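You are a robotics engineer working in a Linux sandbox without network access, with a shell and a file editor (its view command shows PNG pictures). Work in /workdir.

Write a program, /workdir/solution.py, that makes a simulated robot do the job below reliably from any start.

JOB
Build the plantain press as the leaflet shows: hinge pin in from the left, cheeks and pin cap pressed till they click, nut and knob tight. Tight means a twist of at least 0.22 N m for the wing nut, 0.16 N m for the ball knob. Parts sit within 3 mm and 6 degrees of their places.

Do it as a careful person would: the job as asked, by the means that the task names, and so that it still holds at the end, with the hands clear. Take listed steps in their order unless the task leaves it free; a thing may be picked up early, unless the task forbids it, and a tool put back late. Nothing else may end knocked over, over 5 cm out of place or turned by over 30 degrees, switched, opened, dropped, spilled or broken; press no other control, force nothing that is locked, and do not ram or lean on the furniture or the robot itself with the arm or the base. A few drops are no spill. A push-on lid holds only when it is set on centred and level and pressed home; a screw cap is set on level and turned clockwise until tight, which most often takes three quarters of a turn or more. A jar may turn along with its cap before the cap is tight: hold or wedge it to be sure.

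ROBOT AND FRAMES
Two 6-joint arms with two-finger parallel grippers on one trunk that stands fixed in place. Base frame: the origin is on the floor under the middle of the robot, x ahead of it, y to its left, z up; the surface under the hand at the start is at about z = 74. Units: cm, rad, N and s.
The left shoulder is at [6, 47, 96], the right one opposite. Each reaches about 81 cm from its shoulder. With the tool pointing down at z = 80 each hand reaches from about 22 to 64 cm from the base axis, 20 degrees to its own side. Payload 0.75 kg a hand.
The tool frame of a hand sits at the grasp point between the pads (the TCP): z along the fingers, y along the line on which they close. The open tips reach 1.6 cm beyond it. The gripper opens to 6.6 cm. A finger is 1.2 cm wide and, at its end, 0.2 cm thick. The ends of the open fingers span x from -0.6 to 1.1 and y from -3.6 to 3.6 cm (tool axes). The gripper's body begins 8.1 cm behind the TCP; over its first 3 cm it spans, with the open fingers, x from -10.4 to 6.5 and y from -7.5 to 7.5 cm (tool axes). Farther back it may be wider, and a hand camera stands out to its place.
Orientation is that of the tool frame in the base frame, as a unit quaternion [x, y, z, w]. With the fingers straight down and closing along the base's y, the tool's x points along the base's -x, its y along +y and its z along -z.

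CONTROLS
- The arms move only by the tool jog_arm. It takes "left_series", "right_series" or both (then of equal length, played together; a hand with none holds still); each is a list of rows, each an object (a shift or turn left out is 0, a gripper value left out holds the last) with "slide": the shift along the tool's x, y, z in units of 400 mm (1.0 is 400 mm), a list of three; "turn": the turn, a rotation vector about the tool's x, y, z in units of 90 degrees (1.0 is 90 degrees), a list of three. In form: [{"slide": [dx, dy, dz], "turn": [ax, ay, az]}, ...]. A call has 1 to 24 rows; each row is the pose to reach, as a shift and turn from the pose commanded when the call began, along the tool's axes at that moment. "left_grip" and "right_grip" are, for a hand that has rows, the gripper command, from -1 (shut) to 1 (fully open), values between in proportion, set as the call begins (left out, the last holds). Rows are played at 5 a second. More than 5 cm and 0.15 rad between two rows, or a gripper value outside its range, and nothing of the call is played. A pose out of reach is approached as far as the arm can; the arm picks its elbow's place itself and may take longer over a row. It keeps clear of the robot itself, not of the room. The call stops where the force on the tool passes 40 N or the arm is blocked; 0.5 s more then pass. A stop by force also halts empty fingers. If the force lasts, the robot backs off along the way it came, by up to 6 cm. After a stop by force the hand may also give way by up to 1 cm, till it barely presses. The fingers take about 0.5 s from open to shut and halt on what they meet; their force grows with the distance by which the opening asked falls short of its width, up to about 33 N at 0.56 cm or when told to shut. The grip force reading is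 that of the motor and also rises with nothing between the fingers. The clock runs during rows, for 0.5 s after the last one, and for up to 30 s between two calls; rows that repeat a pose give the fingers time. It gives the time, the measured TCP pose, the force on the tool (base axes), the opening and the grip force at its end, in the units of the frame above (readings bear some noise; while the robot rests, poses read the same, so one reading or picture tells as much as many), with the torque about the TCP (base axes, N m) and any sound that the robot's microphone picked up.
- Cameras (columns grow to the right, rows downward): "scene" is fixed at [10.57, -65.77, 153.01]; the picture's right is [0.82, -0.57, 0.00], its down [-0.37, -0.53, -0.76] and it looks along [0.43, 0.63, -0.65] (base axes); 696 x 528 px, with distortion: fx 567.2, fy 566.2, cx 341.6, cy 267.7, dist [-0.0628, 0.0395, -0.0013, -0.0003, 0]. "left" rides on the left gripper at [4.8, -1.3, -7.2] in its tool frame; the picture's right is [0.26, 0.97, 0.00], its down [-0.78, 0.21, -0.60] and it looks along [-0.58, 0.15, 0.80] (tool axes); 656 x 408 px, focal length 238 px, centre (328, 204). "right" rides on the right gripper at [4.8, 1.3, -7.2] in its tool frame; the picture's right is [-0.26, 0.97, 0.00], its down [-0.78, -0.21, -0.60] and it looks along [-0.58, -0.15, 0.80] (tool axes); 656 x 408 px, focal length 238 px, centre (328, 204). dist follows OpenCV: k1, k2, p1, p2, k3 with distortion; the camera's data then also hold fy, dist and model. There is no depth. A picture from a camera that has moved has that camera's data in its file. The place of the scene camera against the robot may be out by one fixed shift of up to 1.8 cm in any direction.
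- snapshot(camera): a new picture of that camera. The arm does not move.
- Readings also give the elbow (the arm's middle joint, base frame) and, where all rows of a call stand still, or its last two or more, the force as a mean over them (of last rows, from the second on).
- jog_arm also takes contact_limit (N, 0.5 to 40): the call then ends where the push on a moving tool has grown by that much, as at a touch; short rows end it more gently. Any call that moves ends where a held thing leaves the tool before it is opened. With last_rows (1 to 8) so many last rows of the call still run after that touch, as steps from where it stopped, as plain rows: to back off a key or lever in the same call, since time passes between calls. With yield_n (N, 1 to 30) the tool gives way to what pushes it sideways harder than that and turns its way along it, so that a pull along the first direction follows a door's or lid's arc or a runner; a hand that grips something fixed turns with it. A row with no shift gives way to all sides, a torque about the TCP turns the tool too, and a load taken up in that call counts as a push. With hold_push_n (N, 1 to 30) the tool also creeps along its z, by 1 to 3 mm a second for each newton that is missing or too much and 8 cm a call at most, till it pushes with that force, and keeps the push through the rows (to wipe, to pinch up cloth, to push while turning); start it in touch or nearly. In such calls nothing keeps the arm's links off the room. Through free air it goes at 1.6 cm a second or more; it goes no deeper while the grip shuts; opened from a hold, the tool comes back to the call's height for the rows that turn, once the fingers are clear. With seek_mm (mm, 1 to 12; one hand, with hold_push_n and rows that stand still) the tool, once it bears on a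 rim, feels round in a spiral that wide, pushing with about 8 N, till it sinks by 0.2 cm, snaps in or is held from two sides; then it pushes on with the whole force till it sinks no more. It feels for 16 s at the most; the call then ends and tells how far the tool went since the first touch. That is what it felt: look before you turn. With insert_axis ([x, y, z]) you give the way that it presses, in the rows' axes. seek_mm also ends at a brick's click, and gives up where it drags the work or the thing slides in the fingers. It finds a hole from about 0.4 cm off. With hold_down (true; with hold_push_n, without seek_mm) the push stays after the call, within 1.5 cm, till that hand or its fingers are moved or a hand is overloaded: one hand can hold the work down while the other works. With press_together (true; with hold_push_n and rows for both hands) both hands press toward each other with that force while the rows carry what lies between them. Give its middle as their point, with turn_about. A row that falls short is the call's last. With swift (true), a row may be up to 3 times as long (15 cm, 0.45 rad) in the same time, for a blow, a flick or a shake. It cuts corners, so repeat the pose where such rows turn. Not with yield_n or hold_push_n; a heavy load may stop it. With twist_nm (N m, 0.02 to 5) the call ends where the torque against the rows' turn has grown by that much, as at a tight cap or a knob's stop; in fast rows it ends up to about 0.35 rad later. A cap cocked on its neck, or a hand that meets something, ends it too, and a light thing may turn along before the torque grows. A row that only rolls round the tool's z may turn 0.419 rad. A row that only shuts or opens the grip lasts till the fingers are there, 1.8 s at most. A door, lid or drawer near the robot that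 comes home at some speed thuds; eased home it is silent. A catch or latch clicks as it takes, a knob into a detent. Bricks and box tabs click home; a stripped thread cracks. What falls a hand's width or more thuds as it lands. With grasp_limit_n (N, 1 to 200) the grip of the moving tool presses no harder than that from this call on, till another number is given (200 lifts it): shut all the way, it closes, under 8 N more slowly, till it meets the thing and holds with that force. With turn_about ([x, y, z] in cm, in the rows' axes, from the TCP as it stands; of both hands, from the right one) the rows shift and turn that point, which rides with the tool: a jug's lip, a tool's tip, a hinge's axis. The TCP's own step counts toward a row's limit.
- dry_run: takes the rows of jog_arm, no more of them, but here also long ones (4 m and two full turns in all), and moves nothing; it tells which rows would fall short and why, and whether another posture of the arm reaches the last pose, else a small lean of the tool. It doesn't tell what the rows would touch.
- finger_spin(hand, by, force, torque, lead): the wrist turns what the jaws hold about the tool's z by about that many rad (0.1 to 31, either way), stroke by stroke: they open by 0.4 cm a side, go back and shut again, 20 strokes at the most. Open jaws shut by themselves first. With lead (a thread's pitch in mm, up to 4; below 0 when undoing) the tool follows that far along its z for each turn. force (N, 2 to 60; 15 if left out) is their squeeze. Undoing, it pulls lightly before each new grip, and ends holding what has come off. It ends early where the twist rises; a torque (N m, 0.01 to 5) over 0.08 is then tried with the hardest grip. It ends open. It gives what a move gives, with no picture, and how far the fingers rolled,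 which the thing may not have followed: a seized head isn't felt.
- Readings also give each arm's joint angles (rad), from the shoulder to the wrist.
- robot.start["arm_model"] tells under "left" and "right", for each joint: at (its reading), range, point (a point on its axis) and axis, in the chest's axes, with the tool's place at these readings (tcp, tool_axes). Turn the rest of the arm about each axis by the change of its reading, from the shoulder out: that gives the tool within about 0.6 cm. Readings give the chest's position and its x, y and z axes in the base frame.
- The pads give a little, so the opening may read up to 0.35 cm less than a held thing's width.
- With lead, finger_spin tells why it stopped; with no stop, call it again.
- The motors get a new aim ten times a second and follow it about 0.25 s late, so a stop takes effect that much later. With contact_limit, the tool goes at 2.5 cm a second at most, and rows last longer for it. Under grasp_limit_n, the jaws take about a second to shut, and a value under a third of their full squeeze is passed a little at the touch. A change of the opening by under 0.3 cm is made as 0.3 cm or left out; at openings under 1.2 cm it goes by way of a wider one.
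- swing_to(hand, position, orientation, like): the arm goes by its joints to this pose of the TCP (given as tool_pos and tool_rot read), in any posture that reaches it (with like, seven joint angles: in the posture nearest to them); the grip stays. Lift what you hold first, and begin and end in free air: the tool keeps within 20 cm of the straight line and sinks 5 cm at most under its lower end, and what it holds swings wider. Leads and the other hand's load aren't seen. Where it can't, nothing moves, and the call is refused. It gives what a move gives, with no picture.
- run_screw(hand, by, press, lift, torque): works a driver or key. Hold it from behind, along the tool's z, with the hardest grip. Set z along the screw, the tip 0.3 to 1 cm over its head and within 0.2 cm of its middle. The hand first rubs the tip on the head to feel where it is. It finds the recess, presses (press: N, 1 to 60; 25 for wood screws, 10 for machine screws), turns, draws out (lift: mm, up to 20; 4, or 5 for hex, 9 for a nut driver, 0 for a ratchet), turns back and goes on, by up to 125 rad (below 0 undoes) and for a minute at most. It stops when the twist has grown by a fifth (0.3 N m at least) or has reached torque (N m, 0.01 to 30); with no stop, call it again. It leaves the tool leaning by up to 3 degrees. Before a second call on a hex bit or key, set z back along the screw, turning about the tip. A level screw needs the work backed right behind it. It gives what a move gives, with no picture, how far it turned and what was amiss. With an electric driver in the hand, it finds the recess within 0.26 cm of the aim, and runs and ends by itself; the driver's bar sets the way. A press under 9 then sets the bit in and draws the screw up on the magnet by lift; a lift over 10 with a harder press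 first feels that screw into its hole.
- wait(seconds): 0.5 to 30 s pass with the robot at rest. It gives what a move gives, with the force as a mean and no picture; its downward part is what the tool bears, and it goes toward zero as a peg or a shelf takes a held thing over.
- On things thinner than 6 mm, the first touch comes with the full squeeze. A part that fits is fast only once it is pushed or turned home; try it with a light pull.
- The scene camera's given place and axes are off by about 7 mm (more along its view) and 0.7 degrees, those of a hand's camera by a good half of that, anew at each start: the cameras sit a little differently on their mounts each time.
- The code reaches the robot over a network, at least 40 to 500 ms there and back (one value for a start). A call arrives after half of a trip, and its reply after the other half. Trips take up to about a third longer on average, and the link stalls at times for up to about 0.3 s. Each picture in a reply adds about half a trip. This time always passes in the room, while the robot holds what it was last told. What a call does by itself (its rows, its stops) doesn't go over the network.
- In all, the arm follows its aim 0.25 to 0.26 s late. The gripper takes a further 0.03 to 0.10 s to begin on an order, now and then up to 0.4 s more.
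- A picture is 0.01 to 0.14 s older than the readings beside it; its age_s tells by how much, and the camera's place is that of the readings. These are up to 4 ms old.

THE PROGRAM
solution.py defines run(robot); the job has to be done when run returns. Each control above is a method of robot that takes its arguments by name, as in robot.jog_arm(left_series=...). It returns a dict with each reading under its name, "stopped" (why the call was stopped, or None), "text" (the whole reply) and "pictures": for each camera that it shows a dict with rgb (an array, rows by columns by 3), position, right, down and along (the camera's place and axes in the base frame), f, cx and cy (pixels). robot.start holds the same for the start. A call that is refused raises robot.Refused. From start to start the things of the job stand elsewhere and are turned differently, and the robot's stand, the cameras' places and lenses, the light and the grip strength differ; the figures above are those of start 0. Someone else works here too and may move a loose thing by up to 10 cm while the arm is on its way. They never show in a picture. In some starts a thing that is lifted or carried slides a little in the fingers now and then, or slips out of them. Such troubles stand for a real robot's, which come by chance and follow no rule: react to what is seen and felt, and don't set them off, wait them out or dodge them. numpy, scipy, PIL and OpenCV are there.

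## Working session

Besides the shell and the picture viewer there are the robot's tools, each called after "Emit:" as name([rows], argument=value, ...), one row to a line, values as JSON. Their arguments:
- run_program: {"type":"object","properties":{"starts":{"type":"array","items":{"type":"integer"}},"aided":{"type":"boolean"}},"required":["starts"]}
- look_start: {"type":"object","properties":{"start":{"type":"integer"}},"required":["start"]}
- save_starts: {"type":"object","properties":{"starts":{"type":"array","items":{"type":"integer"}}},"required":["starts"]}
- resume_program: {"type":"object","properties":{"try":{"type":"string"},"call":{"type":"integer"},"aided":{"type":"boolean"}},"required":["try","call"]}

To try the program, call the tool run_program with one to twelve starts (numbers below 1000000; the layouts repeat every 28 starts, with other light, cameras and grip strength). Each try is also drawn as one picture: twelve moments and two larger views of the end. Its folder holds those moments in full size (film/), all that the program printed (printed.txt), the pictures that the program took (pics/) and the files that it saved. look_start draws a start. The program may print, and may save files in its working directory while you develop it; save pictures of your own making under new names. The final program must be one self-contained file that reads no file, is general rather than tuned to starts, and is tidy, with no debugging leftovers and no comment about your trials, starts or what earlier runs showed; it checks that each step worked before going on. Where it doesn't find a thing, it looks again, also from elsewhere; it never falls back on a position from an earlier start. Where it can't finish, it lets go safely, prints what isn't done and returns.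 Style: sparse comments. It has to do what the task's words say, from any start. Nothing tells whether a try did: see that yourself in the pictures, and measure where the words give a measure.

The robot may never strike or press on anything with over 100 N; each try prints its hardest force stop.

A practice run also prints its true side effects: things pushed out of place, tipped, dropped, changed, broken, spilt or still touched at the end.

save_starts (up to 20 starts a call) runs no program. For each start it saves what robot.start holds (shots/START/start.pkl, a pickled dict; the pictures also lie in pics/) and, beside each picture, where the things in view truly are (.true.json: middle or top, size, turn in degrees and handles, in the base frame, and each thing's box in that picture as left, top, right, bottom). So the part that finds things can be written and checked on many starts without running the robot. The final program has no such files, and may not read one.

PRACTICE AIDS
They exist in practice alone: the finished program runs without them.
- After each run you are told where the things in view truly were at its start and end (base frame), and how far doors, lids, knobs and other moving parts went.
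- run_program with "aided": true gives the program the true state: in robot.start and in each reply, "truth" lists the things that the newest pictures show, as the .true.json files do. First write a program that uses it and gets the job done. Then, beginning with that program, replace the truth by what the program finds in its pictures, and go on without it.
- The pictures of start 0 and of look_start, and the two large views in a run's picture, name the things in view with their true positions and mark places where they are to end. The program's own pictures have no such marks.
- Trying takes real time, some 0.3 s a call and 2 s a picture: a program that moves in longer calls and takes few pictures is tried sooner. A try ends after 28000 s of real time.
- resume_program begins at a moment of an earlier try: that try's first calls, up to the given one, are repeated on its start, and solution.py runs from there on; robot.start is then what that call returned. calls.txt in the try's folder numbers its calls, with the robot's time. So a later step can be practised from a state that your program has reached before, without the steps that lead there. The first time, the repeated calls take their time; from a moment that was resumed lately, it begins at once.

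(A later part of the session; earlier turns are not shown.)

```bash
cd /workdir && ls && cat m7.py && cat build.sh && cat m5.py
```

```text
D.pkl
__pycache__
b1.py
b2.py
b3.py
b4.py
b5.py
bm.py
build.sh
cal.py
dbg.py
dev.py
e1.py
e2.py
e3.py
e4.py
fb.py
fd2.py
fd3.py
ff.pkl
ff.py
fitdims.py
fitdims2.py
g1.py
g2.py
g3.py
h1.py
h2.py
k2.py
k3.py
k4.py
k5.py
k6.py
kin.py
lay.py
lt.py
m1.py
m2.py
m3.py
m4.py
m5.py
m6.py
m7.py
mont.py
ns.py
p1.py
p2.py
p3.py
pics
q1.py
q2.py
q3.py
q4.py
raw.py
runs
sh2.py
shots
show.py
solution.py
src
src_bak053
src_bak056
src_bak060
src_bak061
src_bak062
src_bak065
st.py
start0
sub.py
sup.py
t1.py
t10.py
t11.py
t2.py
t3.py
t4.py
t5.py
t6.py
t7.py
t8.py
t9.py
tr.py
v
zoom.py
def truth(S,tag):
    out=S.robot.snapshot(camera='scene');T={t['name']:t for t in out['truth']}
    note('RESULT',tag,*['%s %s'%(n,T[k].get('yaw')) for n,k in (('base','press base'),('lever','press lever'),('punch','punch'),('nut','wing nut'),('washer','thick washer')) if k in T],'moment',S.left.moment[2],'q5',np.degrees(S.left.q[5]))
    return T
def main(robot):
    S=restore(robot,Job);arm=S.left
    T=truth(S,'start');note('RESULT',T['punch'])
    arm.play([arm.q + arm.slack[:, 0]] * 2);truth(S,'relaxed')
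    for k in range(7):
        arm.roll(arm.q+arm.slack[:,0],-3,1);truth(S,'back')
    for k in range(8):
        arm.roll(arm.q+arm.slack[:,0],6,1);truth(S,'forth')
#!/bin/bash
# usage: build.sh [main file [run checkpoint]]   (no argument: final program)
cd /workdir
if [ -n "$1" ]; then
  cat src/[a-y]_*.py dbg.py $1 > solution.py
  if [ -n "$2" ]; then python3 - "$2" "$3" <<'P'
import sys,glob,pickle,zlib,base64
f=glob.glob(f'/workdir/runs/{sys.argv[1]}*/ck_{sys.argv[2]}.pkl')[-1];b=open(f,'rb').read()
open('/workdir/solution.py','a').write('\nCHECKPOINT = %r\n'%base64.b64encode(zlib.compress(b)).decode())
print(f.split('/')[-2],'call',pickle.loads(b)[0])
P
  else echo 'CHECKPOINT = None' >> solution.py; fi
else cat src/[a-y]_*.py | grep -v '^ *\(note\|checkpoint\)(' > solution.py; fi
python3 -m py_compile solution.py
[ -n "$4" ] && echo "FROM = '$4'" >> solution.py; true
def main(robot):
    if CHECKPOINT: S=restore(robot,Job);skip=FROM
    else: S=Job(robot);skip=None
    if 'PREP' in globals(): exec(PREP)
    for name,step,part in S.steps():
        if name==skip: skip=None
        if skip: continue
        if not S.persist(step,part): note('GAVE UP',name);break
        checkpoint(S,name);note('DONE',name)
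        if name==globals().get('UNTIL'): break
```

```bash
cd /workdir && cat src/g_job.py
```

```text
def spins(axis, angles):
    return [turn(axis, a) for a in angles]


AS_IS, TWOFOLD, SQUARE, ROUND = (spins('z', range(0, 360, step)) for step in (360, 180, 90, 20))
# How far a held part may have sunk, and by how much it may have swivelled.
SLIPS = [(0, swivel) for swivel in (0, 5, -5, 11, -11, 19, -19)] + [(sunk, 0) for sunk in (0.3, 0.6, 0.9, 1.3, -0.3)]
FOOT, PIN_END = (0, 0, 0), (0, -7.9, 0)
PITCH, SPIN_OPENING = 0.125, 5.6
LEVER_REST = shift(-10.2, 4.8, 2.45) @ turn('z', 90)
TORQUES = {'nut': 0.36, 'knob': 0.28}
ON_LEVER = ('lever', 'punch', 'washer', 'nut', 'knob')
# Part: hand, point to pinch, width there, heading of the hand, turns that leave it alike, the way it goes in,
# how far from its seat it is let go, and the rims on that way: how far from the seat each is met, and by which point.
Handling = namedtuple('Handling', 'side point width yaw turns way short rims')
HANDLING = {
    'right cheek': Handling('left', (0, 0, 5.0), 1.4, 0, TWOFOLD, DOWNWARD, 0.2, [(1.5, FOOT)]),
    'left cheek': Handling('left', (0, 0, 5.0), 1.4, 0, TWOFOLD, DOWNWARD, 0.2, [(1.5, FOOT)]),
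    'cup': Handling('left', (0, 0, 1.5), 5.8, 0, ROUND, DOWNWARD, 0, [(0.6, FOOT)]),
    'stop': Handling('left', (0, 0, 2.9), 2.2, 0, ROUND, DOWNWARD, 0, [(1.3, FOOT)]),
    'punch': Handling('left', (0, 0, 3.75), 1.2, 0, SQUARE, DOWNWARD, 0, [(1.4, FOOT)]),
    'lever': Handling('left', (-0.3, 0, 0.8), 3.6, 0, AS_IS, DOWNWARD, 0, [(4.3, FOOT), (3.0, (7.5, 0, 0)), (1.8, FOOT)]),
    'pin': Handling('left', (0, 0.8, -0.1), 1.8, -90, spins('y', range(-30, 31, 10)), (0, -1, 0), 0.3,
                    [(7.9, PIN_END), (6.4, FOOT), (2.7, FOOT)]),
    'cap': Handling('right', (0, -0.9, 0.17), 2.0, 90, spins('y', range(-30, 31, 10)), (0, 1, 0), 0.4, [(1.1, FOOT)]),
    'washer': Handling('right', (0, 0, 0.25), 2.7, 0, ROUND, DOWNWARD, 0.7, [(2.0, FOOT)]),
    'nut': Handling('right', (0, 0, 0.85), 1.7, 90, TWOFOLD, DOWNWARD, 0.9, [(1.5, FOOT)]),
    'knob': Handling('right', (0, 0, 2.75), 3.7, 0, ROUND, DOWNWARD, 0.9, [(1.6, FOOT)]),
}
# The share of its edges that a part must show, where that differs from the others'.
LEAST_SEEN = {'lever': 0.65, 'pin': 0.35, 'nut': 0.3}
# Where a part that has fallen over is pinched, if not at its usual point.
WAISTS = {'punch': (0, 0, 2.25), 'nut': (0, 0, 1.65), 'knob': (0, 0, 3.15)}
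# Hand: the face on the hinge's axis that it pushes, and its heading, lean, opening and pushing point for that.
Pushing = namedtuple('Pushing', 'face yaw tilt width point')
PUSHING = {'left': Pushing((8.5, 4.5, 6.9), -90, 45, 0, np.array([-0.6, 0, 1.6])),
           'right': Pushing((8.5, -5.5, 7.0), 90, 20, 0.6, np.array([-0.85, 0, -0.4]))}
# Where to try next when a part misses its hole: along the camera's line of sight, and across it.
MISSES = [(0, 0), (0, 0), (0.14, 0), (-0.14, 0), (0, 0.12), (0, -0.12), (0.28, 0), (-0.28, 0)]
VIEWPOINTS = [(50, 27, 100, 15, 5), (42, 14, 102, 10, 10), (54, 38, 100, 0, 10), (34, 24, 100, 30, -10)]


def fallen(pose):
    return pose[2, 2] < 0.75


def footprint_gap(place, others):
    base = np.c_[outline(box(24, 12, (0.5, 0.6), 'green'), 13)[:, :2], np.full(13 * 12, 0.5)]
    return distance(carry(flat(*place), base), others)


class Job(Scene):
    righting = False

    def park(self, arm):
        s = 1 if arm is self.left else -1
        self.travel(arm, hand(34, 38 * s, 98, -15 * s))

    def clear_way(self, arm):
        other = self.other(arm)
        if abs(other.pose[1, 3]) < 33 and not other.busy:
            self.park(other)

    def travel(self, arm, goal):
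        if norm((goal - arm.pose)[:2, 3]) < 4 and angle(inv(goal) @ arm.pose) < 15:
            arm.move(goal)
        else:
            arm.move(*waypoints(arm, raised(arm, arm.pose), raised(arm, goal)), goal)

    def see(self, arm, holder, view=None, loose=()):
        pose = self.look(arm, holder, view, loose)
        if pose is None:
            raise Trouble(f'the {holder} is not to be seen')
        return pose

    def hunt(self, arm, holder):
        s = 1 if arm is self.left else -1
        for x, y, z, yaw, tilt in VIEWPOINTS:
            self.travel(arm, hand(x, s * y, z, -s * yaw, tilt))
            if self.look(arm, holder) is not None:
                note(holder, self.state[self.slots(holder)])
                return
        raise Trouble(f'the {holder} is nowhere to be seen')

    def survey(self):
        for arm, s in ((self.right, -1), (self.left, 1)):
            arm.take_over()
            arm.move(hand(40, s * 30, 98, -s * 10, -5))
            self.calibrate(arm)
            arm.grip(FULL_OPENING, 1)
        self.hunt(self.right, 'lever board')
        self.park(self.right)
        self.hunt(self.left, 'press board')
        self.hunt(self.left, 'base')

    def next_drag(self, goal_x):
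        """The next short shift of the base between the boards, toward where both hands reach it."""
        x, y, yaw = self.state[self.slots('base')]
        boards = sum((box(25, 24, (-9, 9), 'oak').at(self.pose(b)) for b in HOLDERS[1:]), Shape())
        dx = max(goal_x - x, -5.0)

        def cost(dy):
            gaps = [footprint_gap((x + s * dx, y + dy, yaw), boards) for s in (1, 1.7)]
            return sum(max(2.0 - g, 0) ** 2 for g in gaps) + 0.5 * abs(y + dy - 6) + 0.1 * dy ** 2

        return np.array([dx, min(np.linspace(-0.4, 0.4, 9) * dx, key=cost), 0])

    def draw_base_near(self):
        """Hooks the shut fingers into the round recess and pulls."""
        arm, tip = self.left, np.array([0.6, 0, 1.55])

        def hook(place):
            lean = shift(*place) @ turn('x', -15)
            return within_reach(arm, [lean @ hand(0, 0, 0, 0, tilt) @ shift(*-tip) for tilt in range(-6, 42, 2)])

        def recess(height, x=0.0):
            return carry(base, [1, 0, height]) + [x, 0, 0]

        base = self.pose('base')
        goal_x = TRUNK_FRONT + 5.5 - carry(turn('z', heading(base)), SHAPES['base'].corners())[:, 0].min()
        arm.grip(0)
        self.travel(arm, pulled_in(arm, hook(recess(12))))
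        for height in (5.5, 3.2, 1.3):
            base = self.see(arm, 'base')
            arm.move(hook(recess(height, -0.9)), pace=0.8, free=height > 3)
        for _ in range(30):
            base = self.see(arm, 'base')
            step = self.next_drag(goal_x)
            note('drag', dg(base)[[0, 1, 5]], step, carry(inv(base) @ arm.pose, tip))
            if step[0] > -1.0 or carry(inv(base) @ arm.pose, tip)[2] > 2.4:
                break
            along = step / norm(step)
            free, wall, end = (arm.joints(hook(recess(1.35) + s), arm.q) for s in (0.6 * along, 1.5 * along, 1.7 * along + step))
            pull = along * min(17, 6.2 / norm(arm.forward(wall)[1][:3] @ (arm.leaning(wall, along) - arm.leaning(wall, 0 * along))))
            stroke = [(0, 0.4), (0, 0.8)] + [(s, 1) for s in np.linspace(0, 1, 15)] + [(1, 1), (1, 0.6), (0.9, 0.2)]
            arm.play([arm.leaning(free, 4 * DOWNWARD)] * 3
                     + [arm.leaning(wall + s * (end - wall), k * pull + DOWNWARD) for s, k in stroke])
            self.state[self.slots('base')[:2]] = (carry(arm.pose, tip) - 1.3 * along - base[:3, 0])[:2]
            self.unsure('base', 0.7, 2)
        arm.move(shift(x=0.6) @ arm.pose, shift(0.6, 0, 10) @ arm.pose, pace=1.5, free=False)
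        if self.see(arm, 'base')[0, 3] > goal_x + 2:
            raise Trouble('the base has not come near')
        note('base', self.state[self.slots('base')])

    def seat_of(self, part):
        if part in HOSTS:
            host, point = HOSTS[part]
            return shift(*carry(self.sits[host][1], point))
        return shift(*PARTS[part][2])

    def off_seat(self, part):
        """How far the part still has to go, and how far it is off that line."""
        miss = (self.seat_of(part) - inv(self.pose('base')) @ self.whereabouts(part))[:3, 3]
        return miss @ HANDLING[part].way, norm(np.cross(miss, HANDLING[part].way))

    def place_of(self, part):
        return self.pose('base') @ self.seat_of(part)

    def release_of(self, part):
        return self.place_of(part) @ shift(*np.multiply(HANDLING[part].way, -HANDLING[part].short))

    def obstacles(self, part, near):
        solids = self.things([part]) + ROOM
        return Shape(s for s in solids.solids if (s[0] @ np.r_[near, 1]).max() < 18)

    def best_turn(self, arm, part, pose, grip, width, turns):
        """The strain and the turn of a round or square part with which the hand comes at it most easily."""
        points, obstacles = gripper(arm, width), self.obstacles(part, pose[:3, 3])
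        return min(((strain(arm, pose @ T @ grip, points, obstacles), T) for T in turns), key=lambda t: t[0])

    def above_floor(self, pose, grip):
        """The grip, raised as far as the fingertips need to stay off what the part lies on."""
        tips = carry(pose @ grip, fingers(1, (0,)).corners())
        lift = self.floor(carry(pose @ grip, [PINCH])[:, :2])[0] + 0.05 - tips[:, 2].min()
        return inv(pose) @ shift(z=max(lift, 0)) @ pose @ grip

    def plan_grip(self, arm, part, place):
        """The hand's pose on the part that suits both picking and placing, and the strain of picking it so."""
        how, pose, options = HANDLING[part], self.whereabouts(part), []
        for tilt in range(0 if how.way is DOWNWARD else 16, 45, 4):
            grip = self.above_floor(pose, grip_pose(how.point, how.yaw, tilt))
            first, T = self.best_turn(arm, part, pose, grip, min(how.width + 1.6, FULL_OPENING), how.turns)
            second, _ = self.best_turn(arm, part, place, grip, how.width + 0.8, ROUND if part == 'nut' else how.turns)
            options.append((first + second + (tilt / 30) ** 2, T @ grip, first, tilt, second))
        best = min(options, key=lambda t: t[0])
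        note('grip', part, *best[2:])
        return best[1:3]

    def free_spot(self, *arms):
        """A place on the bare table that is handy for these arms."""
        def cost(point):
            gap = min(norm(np.maximum(abs(carry(inv(self.pose(h)), point)) - SHAPES[h].corners().max(0), 0)[:2]) for h in HOLDERS)
            return max(9 - gap, 0) ** 2 + 0.1 * abs(point[1]) + max(0.3 * (norm((point - a.points[1])[:2]) - 38) for a in arms) ** 2

        return min((np.array([x, y, TABLE]) for x in range(28, 53, 2) for y in range(-44, 61, 2)), key=cost)

    def plan_rest(self, arm, part, spot, grip, width, tilt):
        """How to put a part down at a spot, as upright as the hand can turn it: the strain and the pose.
        Given the tilt at which it was taken, it may also be laid down as it lay, with a better heading."""
        how, options, obstacles = HANDLING[part], [], self.obstacles(part, spot)
        upright, points = np.degrees(np.arctan2(-grip[2, 0], -grip[2, 2])), gripper(arm, min(width + 1.6, FULL_OPENING))
        for lean in {np.clip(upright, -most, most) for most in range(36, 73, 6)} | {upright if tilt is None else tilt}:
            for yaw in range(0, 360, 20):
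                rest = shift(*spot) @ laid_down(part, hand(0, 0, 0, yaw, lean) @ inv(grip))
                cost = 14 if lean == tilt != upright else 0.5 * abs(upright - lean)
                if fallen(rest) or how.way is not DOWNWARD:
                    cost += 2 * askew(getattr(self, how.side), spot, rest[:3, :3] @ ((0, 0, 1) if fallen(rest) else how.way))
                options.append((cost + strain(arm, rest @ grip, points, obstacles), rest))
        return min(options, key=lambda t: t[0])

    def plan_turning(self, part, at_once):
        """For a part that lies awkwardly: the arm, grip, width and tilt with which it is best put right."""
        pose, owner, options = self.whereabouts(part), getattr(self, HANDLING[part].side), []
        spots = {arm: self.free_spot(arm, owner) for arm in (self.left, self.right)}
        point = carry(pose, (WAISTS.get(part) if fallen(pose) else None) or HANDLING[part].point)
        lying = abs(pose[2, 2]) < 0.7
        toward = np.degrees(np.angle(complex(*pose[:2, 2 if lying else 0])))
        for yaw in toward + np.arange(0, 360, 180 if lying else 30 if HANDLING[part].turns is ROUND else 90):
            width = np.ptp(carry(turn('z', -yaw) @ pose, SHAPES[part].corners())[:, 1])
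            for tilt in range(-42, 50, 7) if width < 6.1 else ():
                grip = self.above_floor(pose, inv(pose) @ grip_pose(point, yaw, tilt) @ shift(z=0.3))
                for arm in spots:
                    cost = self.best_turn(arm, part, pose, grip, min(width + 1.6, FULL_OPENING), AS_IS)[0]
                    options.append((cost + 10 * (arm is not owner), arm, grip, width, tilt))
        best = np.inf, None
        for cost, arm, grip, width, tilt in sorted(options, key=lambda t: t[0]):
            if cost < min(best[0], 70):
                plan = grip, width, None if at_once else tilt
                best = min(best, (cost + self.plan_rest(arm, part, spots[arm], *plan)[0], (arm, *plan)), key=lambda t: t[0])
        if best[1] is None:
            raise Lost(f'the {part} lies out of reach', part, pose)
        note('turning', part, best[0], best[1][0].side, dg(pose @ best[1][1]), *best[1][2:])
        return best[1]

    def find(self, arm, part, view=None, needed=True):
        """Looks at the part where it last sat."""
        holder, seat = self.sits[part]
        view = view or self.snap(arm)
        riders = [p for p in self.load(holder) if p == part or part == 'lever' and p in ON_LEVER and part in self.home]
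        under = self.look(arm, holder, view, riders)
        under = self.pose(holder) if under is None else under
        if part in self.home:
            near, far = spreads((0.06, 0.1, 0.01), (0.1, 0.1, 1.2)), spreads((0.15, 0.4, 0.01), (0.1, 0.1, 4))
        else:
            near, far = spreads((0.1, 0.1, 0.04), (0.4, 0.4, 1.5)), spreads(0.4, (3, 3, 6))
        pose, share = self.sight(arm, view, part, under @ seat, near)
        if share < 0.8:
            turns = spins('z', range(-90, 90, 20)) if (part, holder) == ('nut', 'base') else AS_IS
            others = [self.sight(arm, view, part, under @ seat @ T, far, 20) for T in turns]
            pose, share = max([(pose, share)] + [(T, s - 0.12) for T, s in others], key=lambda t: t[1])
        note('find', part, share, dg(inv(under @ shift(*PARTS[part][2 if holder == 'base' else 1])) @ pose))
        if needed and share < LEAST_SEEN.get(part, 0.3 if part in self.strayed else 0.55):
            raise Lost(f'the {part} is not where it was', part, under @ seat)
        if share > 0.45:
            for p in riders:
                self.sits[p] = holder, inv(under) @ pose @ inv(seat) @ self.sits[p][1]
        return pose

    def overlook(self, arm, point, heights, aside=0, stray=Shape()):
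        """A picture from the first of these heights that has room, with the point just short of the fingertips."""
        def pose(height, yaw, tilt):
            tool = hand(0, 0, TABLE + height, np.degrees(np.arctan2(outward[1], outward[0])) + yaw, tilt)
< truncated lines 265-452 >
...a hole, rim short of the seat. Returns the goal as last seen."""
        def short(distance):
            return shift(*aside - distance * way) @ goal

        def tip():
            return carry(arm.in_hand, point)

        def to_go():
            return (carry(goal, tip()) - carry(arm.pose, tip())) @ way

        how = HANDLING[arm.held]
        way, upright = self.pose('base')[:3, :3] @ how.way, how.way is DOWNWARD
        for attempt, miss in enumerate(MISSES):
            depth = np.cross(way, np.cross((arm.pose @ arm.mount)[:3, 2], way))
            aside = (miss[0] * depth + miss[1] * np.cross(way, depth)) / norm(depth)
            # Downward, the shoulder alone makes the last move, for joints that stick don't keep in step.
            slant = arm.swings(tip())[:, 1] if upright else way
            stroke, slant = np.eye(6)[1] / (slant @ way), slant / (slant @ way)
            arm.move(shift(*-0.25 * slant) @ short(rim + 0.05), pace=0.4, free=not (inside or attempt))
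            goal = self.aim_part(arm, turned, entered=inside)
            arm.settle(shift(*-0.25 * slant) @ short(rim), tip(), slant, 0.05 if upright else 0.08)
            note('over', rim, err(arm, goal, point))
            if upright:
                arm.creep(stroke * (to_go() - rim + 0.45))
            else:
                arm.move(short(rim - 0.5), pace=0.2, free=False)
            goal = self.aim_part(arm, turned, entered=inside)
            note('probe', err(arm, goal, point), arm.force)
            if to_go() > rim - 0.17:
                arm.stir(tip(), carry(short(0), tip()), way, 2 + inside, 0.3)
                goal = self.aim_part(arm, turned, entered=inside)
                note('stir', err(arm, goal, point), arm.force)
            if to_go() < rim - 0.17:
                return shift(*aside) @ goal
            arm.move(shift(*-0.5 * way) @ arm.pose, pace=0.4, free=False)
            goal = self.aim_part(arm, turned, entered=inside)
        raise Trouble(f'the {arm.held} does not go in')

    def let_go(self, arm):
        part, pose = arm.held, arm.pose @ arm.in_hand
        arm.held, self.sits[part] = None, ('base', inv(self.pose('base')) @ pose)
        arm.grip(min(arm.width + 1.0, FULL_OPENING))
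        to_go, aside = self.off_seat(part)
        if aside < 1:
            lined_up = shift(*np.multiply(HANDLING[part].way, -to_go * (part != 'washer'))) @ self.seat_of(part)
            self.sits[part] = 'base', lined_up @ turn('z', heading(self.sits[part][1]))
        clear = carry(pose, SHAPES[part].corners())[:, 2].max() - carry(arm.pose, FINGERTIP)[2]
        arm.move(pulled_in(arm, shift(z=clear + 1.5) @ arm.pose), pace=0.8)
        self.find(arm, part)

    def seated(self, part):
        """Notes that a part is home; the punch and the lever have some play there."""
        seat, sits = self.seat_of(part), self.sits[part][1]
        if part in ON_LEVER:
            seat = shift(*sits[:2, 3], seat[2, 3]) @ turn('z', heading(sits))
        self.sits[part] = 'base', seat
        self.home.add(part)

    def in_place(self, part):
        if part not in self.sits or fallen(self.sits[part][1]):
            return False
        to_go, aside = self.off_seat(part)
        return abs(to_go) < HANDLING[part].short + 0.45 and aside < 0.45

    def clicked(self):
        return 'snap' in self.left.heard + self.right.heard

    def mount(self, part):
        arm = getattr(self, HANDLING[part].side)
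        if part == 'lever' and part in self.load('lever board'):
            self.overlook(self.right, self.pose('base')[:3, 3], [16])
            self.take(self.right, part, *self.prepare(self.right, part, self.pose('base') @ LEVER_REST))
        if self.right.held == 'lever':
            self.lay_lever(self.right)
        hold = None if arm.held else self.prepare(arm, part, self.release_of(part))
        if part == 'cap' and not self.left.busy:
            self.touch(self.left)
            self.seated('pin')
        if hold:
            self.take(arm, part, *hold)
        checkpoint(self, 'got ' + part)
        self.insert(arm, part)
        for force in (8, 12, 16):
            if part == 'cap' and not self.clicked():
                self.squeeze(force)
        self.let_go(arm)
        if not self.in_place(part):
            raise Trouble(f'the {part} is not in its place')

    def press_cheek(self, part):
        arm = self.left
        arm.grip(0)
        top = self.see(arm, 'base') @ self.seat_of(part) @ shift(z=8.0)
        top = within_reach(arm, [top @ hand(0, 0, 0, 0, tilt) @ shift(*-FINGERTIP) for tilt in range(0, 40, 2)])
        arm.move(shift(z=0.5) @ top, pace=0.5)
        arm.settle(shift(z=0.5) @ top, FINGERTIP, DOWNWARD, 0.1)
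        arm.move(top, pace=0.2, free=False)
        q = arm.q
        for force in range(16, 70, 8):
            if self.clicked() or arm.play([arm.leaning(q, k * force * DOWNWARD) for k in (0.8, 0.9, 1, 1)]):
                break
            note('press', force, arm.force, dg(inv(top) @ arm.pose))
        arm.move(shift(z=2) @ top, pace=1.0)
        if not self.clicked():
            raise Trouble(f'the {part} has not clicked')

    def off_hinge(self, arm):
        """Where the hand's pushing point is, from the middle of the face that it is to push."""
        how = PUSHING[arm.side]
        return carry(inv(self.pose('base')) @ arm.pose, how.point) - how.face

    def touch(self, arm):
        """Lays the fingers against the pin's head or the cap."""
        def pose(distance):
            bearing = turn('z', how.yaw) @ hand(-distance, 0, 0, 0, how.tilt) @ shift(*-how.point)
            return base @ shift(*how.face) @ turn('y', -lean) @ bearing

        how, base = PUSHING[arm.side], self.pose('base')
        way = base[:3, :3] @ turn('z', how.yaw)[:3, 0]
        for lean in range(0, 40, 5):
            if arm.stretch(pose(0)) < REACH - 2:
                break
        arm.grip(how.width)
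        self.travel(arm, pulled_in(arm, shift(z=4) @ pose(2.0)))
        arm.move(pose(1.4), pace=1.0)
        base = self.see(arm, 'base')
        arm.settle(pose(0.8), how.point, way, 0.1)
        arm.move(pose(0), pace=0.25, free=False)
        arm.play([arm.leaning(arm.q, force * way) for force in (2, 4, 5, 5, 3, 2)])
        arm.busy = True
        self.see(arm, 'base')
        note('touch', arm.side, arm.force, self.off_hinge(arm))

    def back_off(self, arm):
        if arm.busy:
            away = np.sign(PUSHING[arm.side].face[1]) * self.pose('base')[:3, 1]
            arm.busy = False
            arm.move(shift(*1.8 * away) @ arm.pose, shift(*2.2 * away) @ shift(z=4) @ arm.pose, pace=1.0, free=False)

    def squeeze(self, force):
        """The hands push toward each other along the hinge, for a moment."""
        way = self.pose('base')[:3, 1]
        pulse = np.maximum(force - np.array([30, 20, 10, 0, 0, 10, 20, 30, 40]), 2)
        poses = {arm: [arm.forward(arm.leaning(arm.q, f * s * way))[0] for f in pulse]
                 for arm, s in ((self.left, -1), (self.right, 1))}
        reply = self.robot.jog_arm(**{arm.side + '_series': arm.rows(rows) for arm, rows in poses.items()})
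        for arm, rows in poses.items():
            arm.after(reply, rows[-1])
        note('squeeze', force, self.off_hinge(self.left), self.off_hinge(self.right))

    def press_cap(self):
        """One hand bears on the pin's head, the other on the cap."""
        for force in (18, 22, 25, 28, 31, 34, 36, 36):
            if self.clicked():
                break
            for arm in (self.left, self.right):
                if not arm.busy or norm(self.off_hinge(arm)) > 0.6:
                    self.back_off(arm)
                    self.touch(arm)
            self.squeeze(force)
        self.back_off(self.right)
        self.back_off(self.left)
        if not self.clicked():
            raise Trouble('the cap has not clicked')

    def screw_down(self, part, torque):
        """Spins a part that sits on its stud, half a turn to each grip, and tightens it to this torque."""
        arm, how = self.left, HANDLING[part]
        self.clear_way(arm)
        grip = shift(z=how.point[2] - 0.1) @ hand(0, 0, 0, how.yaw) @ shift(z=-PINCH[2])
        pose = self.pose('base') @ self.sits[part][1]
        grip = self.best_turn(arm, part, pose, grip, SPIN_OPENING, how.turns)[1] @ grip
        arm.grip(SPIN_OPENING, 1)
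        self.travel(arm, shift(z=8) @ pose @ grip)
        for height in (3.5, 0):
            pose, sits = self.find(arm, part), self.sits[part][1]
            above = max((sits - self.seat_of(part))[2, 3], 0)
            seat = pose @ inv(sits) @ shift(*sits[:3, 3] + above * DOWNWARD) @ turn('z', heading(sits))
            arm.move(shift(z=above + height) @ seat @ grip, pace=0.8)
        arm.settle(shift(z=above) @ seat @ grip, (0, 0, PINCH[2]), DOWNWARD, 0.09)
        note('above', above, dg(inv(seat @ grip) @ arm.pose))
        lowest = arm.joints(seat @ grip, arm.q)
        rise = arm.joints(shift(z=1) @ seat @ grip, lowest) - lowest
        lead, turned, drags, step, excess = 0.6 * np.eye(6)[1] * arm.slack[1, 1], 0, [0.1], 60, 0

        def roll(degrees, wait, **options):
            wanted = lowest + rise * max(above - PITCH * turned / 360, 0)
            arm.roll(np.r_[(wanted + arm.slack[:, 0] + lead)[:5], arm.q[5]], degrees, wait, **options)
            return wanted - arm.q

        arm.grip(0)
        while turned < 360 * (above / PITCH + 3) and excess < torque:
            if arm.q[5] < (-1.4 if step == 60 else -2.6):
                lead = np.clip(lead + 0.6 * roll(-180, 2, **arm.opening(SPIN_OPENING)), -arm.slack[:, 1], arm.slack[:, 1])
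                note('back', turned, (arm.pose - seat @ grip)[2, 3] - max(above - PITCH * turned / 360, 0), carry(inv(seat) @ arm.pose, (0, 0, 1.2))[:2], np.array(drags[-3:]))
                roll(0, 3, **arm.opening(0))
            before = arm.q[5]
            roll(step, 1, twist_nm=0.15)
            turned += np.degrees(before - arm.q[5])
            excess = arm.moment[2] - np.median(drags)
            if excess > 0.1:
                note('tighten', turned, step, arm.moment[2], excess, arm.width, np.degrees(arm.q[5]))
                step = np.clip(70 * (torque - excess), 5, 15)
            else:
                step = min(2 * step, 60)
                drags.append(arm.moment[2])
        checkpoint(self, 'spun ' + part)
        arm.play([arm.q + arm.slack[:, 0]] * 2)
        self.sits[part] = 'base', self.seat_of(part) @ turn('z', heading(inv(self.pose('base')) @ arm.pose @ inv(grip)))
        arm.grip(SPIN_OPENING)
        arm.move(shift(z=4.5) @ arm.pose, pace=1.2)
        self.find_lever()
        self.find(arm, part)
        if excess < torque or (self.sits[part][1] - self.seat_of(part))[2, 3] > 0.25:
            raise Trouble(f'the {part} is not tight')

    def find_lever(self):
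        """Looks along the lever from over its free end; returns how far that end is off the middle."""
        arm = self.left
        self.travel(arm, self.pose('base') @ hand(-9, 0, 19, 0, 0))
        self.find(arm, 'lever')
        return (self.seat_of('knob') - shift(*PARTS['knob'][2]))[1, 3]

    def straighten_lever(self):
        """Tightening swings the lever aside within its play; fingers that shut about the knob's place bring it back."""
        arm = self.left
        grip = shift(*PARTS['knob'][2]) @ hand(0, 0, 2.7) @ shift(*-PINCH)
        arm.grip(FULL_OPENING, 1)
        for _ in range(4):
            aside = self.find_lever()
            note('aside', aside)
            if abs(aside) < 0.15:
                return
            arm.move(shift(z=3) @ self.pose('base') @ grip, pace=1.2)
            goal = self.see(arm, 'base', None, ON_LEVER) @ grip
            arm.move(goal, pace=0.8)
            arm.settle(goal, PINCH, DOWNWARD, 0.05)
            arm.grip(3.4, 5)
            arm.grip(FULL_OPENING)
            arm.move(shift(z=4) @ goal, pace=1.2)
            back = shift(8.5) @ turn('z', np.degrees(aside / 19.3)) @ shift(-8.5)
            self.sits.update({part: ('base', back @ self.sits[part][1]) for part in ON_LEVER})
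        raise Trouble('the lever stays askew')

    def fit(self, part):
        for stray in list(self.lost):
            self.locate(stray)
        if part == 'lever' != self.left.held and 'punch' not in self.home:
            self.fit('punch')
        # Only the fingers can set the punch's stem square to the lever.
        if part == 'punch' or not self.in_place(part):
            self.mount(part)
            checkpoint(self, 'in ' + part)
        if 'cheek' in part:
            self.press_cheek(part)
        elif part == 'cap':
            self.press_cap()
        elif part in TORQUES:
            self.screw_down(part, TORQUES[part])
        if part != 'pin':
            self.seated(part)

    def withdraw(self):
        for arm in (self.right, self.left):
            self.back_off(arm)
            self.park(arm)

    def empty_hands(self):
        for arm in (self.left, self.right):
            if arm.held == 'lever':
                self.home.discard('punch')
                self.lay_lever(arm)
            elif arm.held:
                self.put_down(arm)
        self.withdraw()

    def regroup(self, regrip):
        """After a mishap, both hands draw back and look afresh."""
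        for arm in (self.left, self.right):
            arm.take_over()
        self.withdraw()
        if regrip or self.righting:
            self.empty_hands()
        if 'base' in self.found and not self.lost and not self.left.held:
            self.left.grip(FULL_OPENING, 1)
            self.hunt(self.left, 'base')

    def persist(self, step, part=None):
        for attempt in range(6):
            try:
                if attempt:
                    self.regroup(attempt % 2 == 0)
                step(*[part] if part else [])
                return True
            except (Trouble, ValueError, LookupError, self.robot.Refused) as trouble:
                print(f'Trouble: {trouble}')
                if isinstance(trouble, Lost) and trouble.part not in self.home:
                    self.sits.pop(trouble.part, None)
                    self.lost[trouble.part] = trouble.pose
                note('TROUBLE' if isinstance(trouble, Trouble) else traceback.format_exc(), trouble)
                checkpoint(self, f'trouble {part} {attempt}')
        return False

    def steps(self):
        return ([('finding the things', self.survey, None), ('drawing the base near', self.draw_base_near, None)]
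                + [(part, self.fit, part) for part in PARTS]
                + [('straightening the lever', self.straighten_lever, None), ('clearing the hands', self.withdraw, None)])


def run(robot):
    job = Job(robot)
    steps = job.steps()
    while steps and job.persist(*steps[0][1:]):
        steps.pop(0)
    if steps:
        job.persist(job.empty_hands)
        print('Not done:', ', '.join(name for name, _, _ in steps))
    else:
        print('The press is built.')
```

Emit:
resume_program(try="063_start56", call=487, aided=true)

```text
start 56: the program ran to its end; ended at 986 s after 33 calls; force stops 0; side effects: press nut is still touched; picture: runs/066_start56/film.png
truly, at the start (base frame, cm): press base middle [58.1, 11.1, 75.2], turned -87.0 degrees; lever stop middle [44.3, 41.8, 77.7], turned -89.0 degrees; cup mould middle [60.1, 30.2, 76.6], turned -89.0 degrees; punch middle [45.6, 29.9, 78.8], turned -89.0 degrees; press lever middle [48.5, -17.2, 78.1], turned -92.0 degrees; hinge pin middle [51.8, 38.9, 76.8], turned 1.0 degrees; thick washer middle [41.1, -8.4, 76.3], turned -92.0 degrees; hinge cheek middle [59.8, 44.7, 79.4], turned -89.0 degrees; hinge cheek middle [59.9, 38.7, 79.4], turned -89.0 degrees; pin cap middle [41.3, -1.9, 76.2], turned -2.0 degrees; wing nut middle [49.3, -3.7, 76.3], turned -92.0 degrees; ball knob middle [56.7, -5.4, 77.7], turned -92.0 degrees; lever board middle [49.1, -9.7, 75.4], turned -92.0 degrees; press board middle [52.5, 36.0, 75.4], turned -89.0 degrees
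truly, at the end (base frame, cm): press base middle [34.8, 10.2, 75.2], turned -90.0 degrees; lever stop middle [29.3, 10.1, 77.5], turned -150.0 degrees; cup mould middle [35.8, 10.3, 77.1], turned -111.0 degrees; punch middle [35.9, 10.5, 80.6], turned 171.0 degrees; press lever middle [33.7, 10.6, 81.8], turned -92.0 degrees; hinge pin middle [43.4, 10.3, 81.0], turned 179.0 degrees; thick washer middle [35.9, 10.5, 82.3], turned -75.0 degrees; hinge cheek middle [43.3, 12.9, 79.0], turned -89.0 degrees; hinge cheek middle [43.3, 7.7, 79.0], turned -89.0 degrees; pin cap middle [43.4, 5.9, 80.9], turned 1.0 degrees; wing nut middle [35.9, 10.6, 83.6], turned 156.0 degrees; ball knob middle [56.7, -5.4, 77.7], turned -92.0 degrees; lever board middle [49.1, -9.7, 75.4], turned -92.0 degrees; press board middle [52.3, 36.0, 75.4], turned -89.0 degrees
[488 0s v-1] RESULT start base -90.0 lever -90.0 punch 173.0 nut 176.0 washer -70.0 moment 0.5 q5 17.32
[488 0s v-1] RESULT {'name': 'punch', 'centre': [35.9, 10.2, 80.6], 'size': [4.4, 4.4, 7.3], 'yaw': 173.0, 'tilt': 0, 'foot_top_z': [76.9, 84.2]}
[490 958s v-1] RESULT relaxed base -90.0 lever -90.0 punch 173.0 nut 176.0 washer -71.0 moment 0.02 q5 17.11
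[492 960s v-1] RESULT back base -90.0 lever -90.0 punch 173.0 nut 176.0 washer -71.0 moment 0.0 q5 19.93
[494 962s v-1] RESULT back base -90.0 lever -89.0 punch 174.0 nut 177.0 washer -70.0 moment -0.15 q5 22.23
[496 964s v-1] RESULT back base -90.0 lever -89.0 punch 175.0 nut 178.0 washer -69.0 moment -0.17 q5 24.64
[498 966s v-1] RESULT back base -90.0 lever -89.0 punch 175.0 nut 178.0 washer -69.0 moment -0.14 q5 27.64
[500 967s v-1] RESULT back base -90.0 lever -88.0 punch 175.0 nut 178.0 washer -69.0 moment -0.22 q5 29.9
[502 969s v-1] RESULT back base -90.0 lever -88.0 punch 175.0 nut 179.0 washer -68.0 moment -0.25 q5 31.98
[504 971s v-1] RESULT back base -90.0 lever -88.0 punch 176.0 nut 179.0 washer -68.0 moment -0.29 q5 34.2
[506 973s v-1] RESULT forth base -90.0 lever -90.0 punch 174.0 nut 178.0 washer -69.0 moment 0.17 q5 29.0
[508 975s v-1] RESULT forth base -90.0 lever -90.0 punch 174.0 nut 178.0 washer -69.0 moment 0.29 q5 23.81
[510 976s v-1] RESULT forth base -90.0 lever -91.0 punch 173.0 nut 176.0 washer -71.0 moment 0.43 q5 18.97
[512 978s v-1] RESULT forth base -90.0 lever -92.0 punch 172.0 nut 173.0 washer -72.0 moment 0.44 q5 13.98
[514 980s v-1] RESULT forth base -90.0 lever -92.0 punch 171.0 nut 169.0 washer -73.0 moment 0.47 q5 9.05
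[516 982s v-1] RESULT forth base -90.0 lever -92.0 punch 171.0 nut 164.0 washer -74.0 moment 0.51 q5 4.34
[518 984s v-1] RESULT forth base -90.0 lever -92.0 punch 171.0 nut 160.0 washer -74.0 moment 0.61 q5 -0.41
[520 986s v-1] RESULT forth base -90.0 lever -92.0 punch 171.0 nut 156.0 washer -75.0 moment 0.61 q5 -5.22
```

```bash
cd /workdir && sed -n 262,455p src/g_job.py
```

```text
        """A picture from the first of these heights that has room, with the point just short of the fingertips."""
        def pose(height, yaw, tilt):
            tool = hand(0, 0, TABLE + height, np.degrees(np.arctan2(outward[1], outward[0])) + yaw, tilt)
            camera = tool @ arm.mount
            ray = camera[:3, :3] @ [0, -0.33, 1]
            return shift(*(point - camera[:3, 3] - ray * (TABLE + 2 - camera[2, 3]) / ray[2])[:2]) @ tool

        outward, points, obstacles = point - arm.points[1], gripper(arm, arm.width), self.obstacles(None, point) + stray
        poses = [pose(height, yaw, tilt) for height in heights for yaw in (aside, aside / 2, 0) for tilt in (0, 10, 20)]
        goal = next((T for T in poses if strain(arm, shift(z=-1) @ T, points, obstacles) < 5), pulled_in(arm, poses[-1]))
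        self.clear_way(arm)
        self.travel(arm, goal)
        view = self.snap(arm)
        self.look(arm, self.nearest(point), view)
        return view

    def scan(self, part, point, heights, aside=0, stray=Shape()):
        arm = getattr(self, HANDLING[part].side)
        if norm((point - arm.points[1])[:2]) > 64:
            arm = min(self.left, self.right, key=lambda a: norm(point - a.points[1]))
        arm.grip(FULL_OPENING, 1)
        view = self.overlook(arm, point, heights, aside, stray)
        camera, others = arm.pose @ arm.mount, self.surroundings(arm)
        arm.move(raised(arm, arm.pose))
        return Scan(view, camera, SHAPES[part], others, np.r_[point[:2], TABLE + 2])

    def pin_in_hinge(self, scan):
        """The score and pose of the pin, if it is part of the way in; little more than its head shows then."""
        priors = [inv(scan.camera) @ self.place_of('pin') @ shift(y=out) for out in np.arange(0, 6, 0.4)]
        fits = [scan.view.fit(scan.shape, T, spreads((0.08, 0.3, 0.08), 1), scan.others, 8, step=2, fewest=30) for T in priors]
        pose, share, _ = max(fits, key=lambda t: t[1])
        note('hinge', share, dg(inv(self.place_of('pin')) @ scan.camera @ pose))
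        return share * (share > 0.8), scan.camera @ pose

    def locate(self, part):
        """Searches for a part that has been moved or has fallen, first round where it was last."""
        last, (board, place, _) = self.lost[part], PARTS[part]
        near = [middle(part, last) + (x, y, 0) for x, y in ((0, 0), (-8, 0), (8, 0), (0, -14), (0, 14))]
        far = [np.array([x, y, TABLE]) for x in (32, 46, 60) for y in (-30, -9, 13, 35, 56)]
        guesses = [self.pose(board) @ shift(*place), self.release_of(part), last]
        studied = [(0, shift())]
        for count, centre in enumerate(near + sorted(far, key=lambda p: norm(p - near[0]))):
            centre[:2], enough = np.clip(centre[:2], (25, -30), (68, 56)), max(0.32 - 0.03 * count, 0.17)
            scan = self.scan(part, centre, [19])
            if part == 'pin':
                studied = best_first(studied + [self.pin_in_hinge(scan)])
            for score, pose in self.spots([scan], part, centre, 14, guesses)[:3]:
                point = middle(part, pose)
                note('spot', part, count, score, point)
                if score > enough > studied[0][0] and all(norm(middle(part, T) - point) > 2 for _, T in studied):
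                    scans = [self.scan(part, point, (8, 11, 14, 18), aside, SHAPES[part].at(pose)) for aside in (50, -50)]
                    studied = best_first(studied + [self.study(scans, part, point, guesses)])
                    note('locate', part, count, studied[0][0], dg(studied[0][1]))
            score, pose = studied[0]
            if score > enough:
                holder = self.nearest(middle(part, pose))
                self.sits[part] = holder, inv(self.pose(holder)) @ pose
                del self.lost[part]
                self.strayed.add(part)
                return
        raise Trouble(f'the {part} is nowhere to be seen')

    def check_hold(self, arm, view, entered=False):
        """Measures where the part sits in the fingers. The pads square it up, but it may slide or swivel between them."""
        gripped, fits = shift(*-PINCH) @ arm.gripped, []
        slip = untwist(shift(*-PINCH) @ arm.in_hand @ inv(gripped)) * [1, 0, 1, 0, 1, 0]
        for sunk, swivel in SLIPS[:1 if entered else None]:
            held = shift(*sunk * arm.pose[2, :3] * [-1, 0, -1]) @ turn('y', swivel) @ twist(slip) @ gripped
            prior, give = arm.pose @ shift(*PINCH) @ held, moved_spread(spreads((0.1, 0.06, 0.1), (1, 1.8, 1)), held)
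            pose, share = self.sight(arm, view, arm.held, prior, give, 10)
            off = untwist(inv(prior) @ pose)
            fits.append((share - 0.015 * off @ inv(give) @ off - 0.05 * bool(fits) - 0.002 * abs(swivel), pose))
            if fits[-1][0] > 0.92:
                break
        share, pose = max(fits, key=lambda t: t[0])
        note('hold', share, len(fits), arm.width, dg(shift(*-PINCH) @ inv(arm.pose) @ pose @ inv(gripped)))
        if share > 0.6:
            arm.in_hand = inv(arm.pose) @ pose

    def take(self, arm, part, grip, width):
        """Grips a part and lifts it; a pin or cap that is part of the way in is drawn out first."""
        how, pose, opening = HANDLING[part], self.whereabouts(part), min(width + 1.6, FULL_OPENING)
        top = carry(pose, SHAPES[part].corners())[:, 2].max() - carry(pose @ grip, PINCH)[2] + 1.0
        self.left.heard = self.right.heard = ''
        self.clear_way(arm)
        arm.grip(opening, 1)
        self.travel(arm, pulled_in(arm, shift(z=top + 4) @ pose @ grip))
        arm.move(pulled_in(arm, shift(z=top + 0.4) @ self.find(arm, part) @ grip), pace=1.2)
        pose = self.find(arm, part)
        try:
            arm.move(pulled_in(arm, shift(z=top) @ pose @ grip), pose @ grip, pace=0.8)
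            arm.settle(pose @ grip, PINCH, DOWNWARD, 0.09)
        except Trouble:
            arm.snags.append(pose @ grip)
            raise
        note('at grip', dg(inv(pose @ grip) @ arm.pose))
        arm.grip(0, 5)
        note('width', arm.width)
        if abs(arm.width - width + 0.1) > 0.45:
            arm.grip(opening)
            raise Lost(f'the fingers have missed the {part}', part, pose)
        to_go, aside = self.off_seat(part)
        arm.held, arm.in_hand, arm.gripped = part, inv(arm.pose) @ pose, inv(grip)
        del self.sits[part]
        if how.way is not DOWNWARD and aside < 1 and -1 < to_go < how.rims[0][0]:
            arm.move(shift(*self.pose('base')[:3, :3] @ how.way * (to_go - how.rims[0][0] - 1)) @ arm.pose, pace=0.5, free=False)
        arm.move(shift(z=1.0) @ arm.pose, shift(z=2.5) @ arm.pose, pulled_in(arm, shift(z=6) @ arm.pose), pace=0.7, free=False)
        self.check_hold(arm, self.snap(arm))

    def put_down(self, arm, tilt=None):
        """Sets the held part on the table. It may roll or tip there, so it counts as lost."""
        part = arm.held
        spot = self.free_spot(arm, getattr(self, HANDLING[part].side))
        cost, rest = self.plan_rest(arm, part, spot, inv(arm.in_hand), arm.width, tilt)
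        note('rest', part, cost, dg(rest), dg(rest @ inv(arm.in_hand)))
        self.clear_way(arm)
        self.travel(arm, pulled_in(arm, shift(z=4) @ rest @ inv(arm.in_hand)))
        view = self.snap(arm)
        self.check_hold(arm, view)
        self.look(arm, self.nearest(rest[:3, 3]), view)
        goal = rest @ inv(arm.in_hand)
        arm.move(shift(z=1) @ goal, pace=0.8)
        arm.settle(shift(z=0.6) @ goal, PINCH, DOWNWARD, 0.3)
        arm.move(shift(z=-0.3) @ goal, pace=0.25, free=False)
        note('put', dg(inv(rest) @ arm.pose @ arm.in_hand), arm.force)
        arm.held, self.lost[part] = None, rest
        arm.grip(min(arm.width + 2.5, FULL_OPENING))
        arm.move(pulled_in(arm, shift(z=7) @ arm.pose), pace=1.0)

    def prepare(self, arm, part, place):
        """The grip with which a part can be brought to a place; if it lies awkwardly, it is put right first."""
        for attempt in range(5):
            if not fallen(self.whereabouts(part)):
                grip, cost = self.plan_grip(arm, part, place)
                if cost < 25 + 15 * attempt:
                    self.righting = False
                    return grip, HANDLING[part].width
            helper, grip, width, tilt = self.plan_turning(part, attempt > 0)
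            self.righting = True
            self.take(helper, part, grip, width)
            self.put_down(helper, tilt)
            self.locate(part)
        raise Trouble(f'the {part} does not lie so that it can be taken')

    def aim_part(self, arm, turned, afresh=False, entered=False):
        """Looks at the held part and the base; returns the tool's pose that puts the part in its seat."""
        view = self.snap(arm)
        self.check_hold(arm, view, entered)
        if arm.held == 'knob' or afresh and arm.held in HOSTS:
            self.find(arm, HOSTS[arm.held][0], view, needed=False)
        return self.see(arm, 'base', view) @ self.seat_of(arm.held) @ turned @ inv(arm.in_hand)

    def lay_lever(self, arm):
        """Lays the lever across the base, where both hands reach it."""
        self.travel(arm, pulled_in(arm, shift(z=9) @ self.pose('base') @ LEVER_REST @ inv(arm.in_hand)))
        for height in (4.5, 1.0, -0.1):
            view = self.snap(arm)
            self.check_hold(arm, view)
            self.look(arm, 'base', view)
            arm.move(shift(z=height) @ self.pose('base') @ LEVER_REST @ inv(arm.in_hand), pace=0.7, free=height > 0)
        self.let_go(arm)

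    def insert(self, arm, part):
        """Carries the held part over and feeds it in. If that fails, it is drawn back the way it came."""
        how = HANDLING[part]
        _, turned = self.best_turn(arm, part, self.release_of(part), inv(arm.in_hand), how.width + 0.8,
                                   ROUND if part == 'nut' else how.turns)
        way = self.pose('base')[:3, :3] @ how.way
        outside = shift(*-(how.rims[0][0] + 1.5) * way)
        self.travel(arm, pulled_in(arm, shift(z=2) @ shift(*-way) @ outside @ self.place_of(part) @ turned @ inv(arm.in_hand)))
        arm.move(outside @ self.aim_part(arm, turned, afresh=True), pace=0.8)
        start = arm.pose
        try:
            goal = self.aim_part(arm, turned, afresh=True)
            for k, (rim, point) in enumerate(how.rims):
                goal = self.pass_rim(arm, goal, turned, rim, point, k > 0)
            for _ in range(3):
                arm.move(shift(*(0.1 - how.short) * way) @ goal, pace=0.3, free=False)
                goal = self.aim_part(arm, turned, entered=True)
                note('down', err(arm, goal, FOOT), arm.force)
                down = ((goal - arm.pose) @ arm.in_hand)[:3, 3] @ way < how.short + 0.35
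                if down and angle(inv(goal) @ arm.pose) < 3:
                    break
            if not down:
                raise Trouble(f'the {part} does not go all the way in')
        except Trouble:
            arm.move(shift(*((start - arm.pose)[:3, 3] @ way) * way) @ arm.pose, pace=0.5, free=False)
            raise

    def pass_rim(self, arm, goal, turned, rim, point, inside):
        """Gets a point of the held part past the mouth of a hole, rim short of the seat. Returns the goal as last seen."""
        def short(distance):
            return shift(*aside - distance * way) @ goal
```

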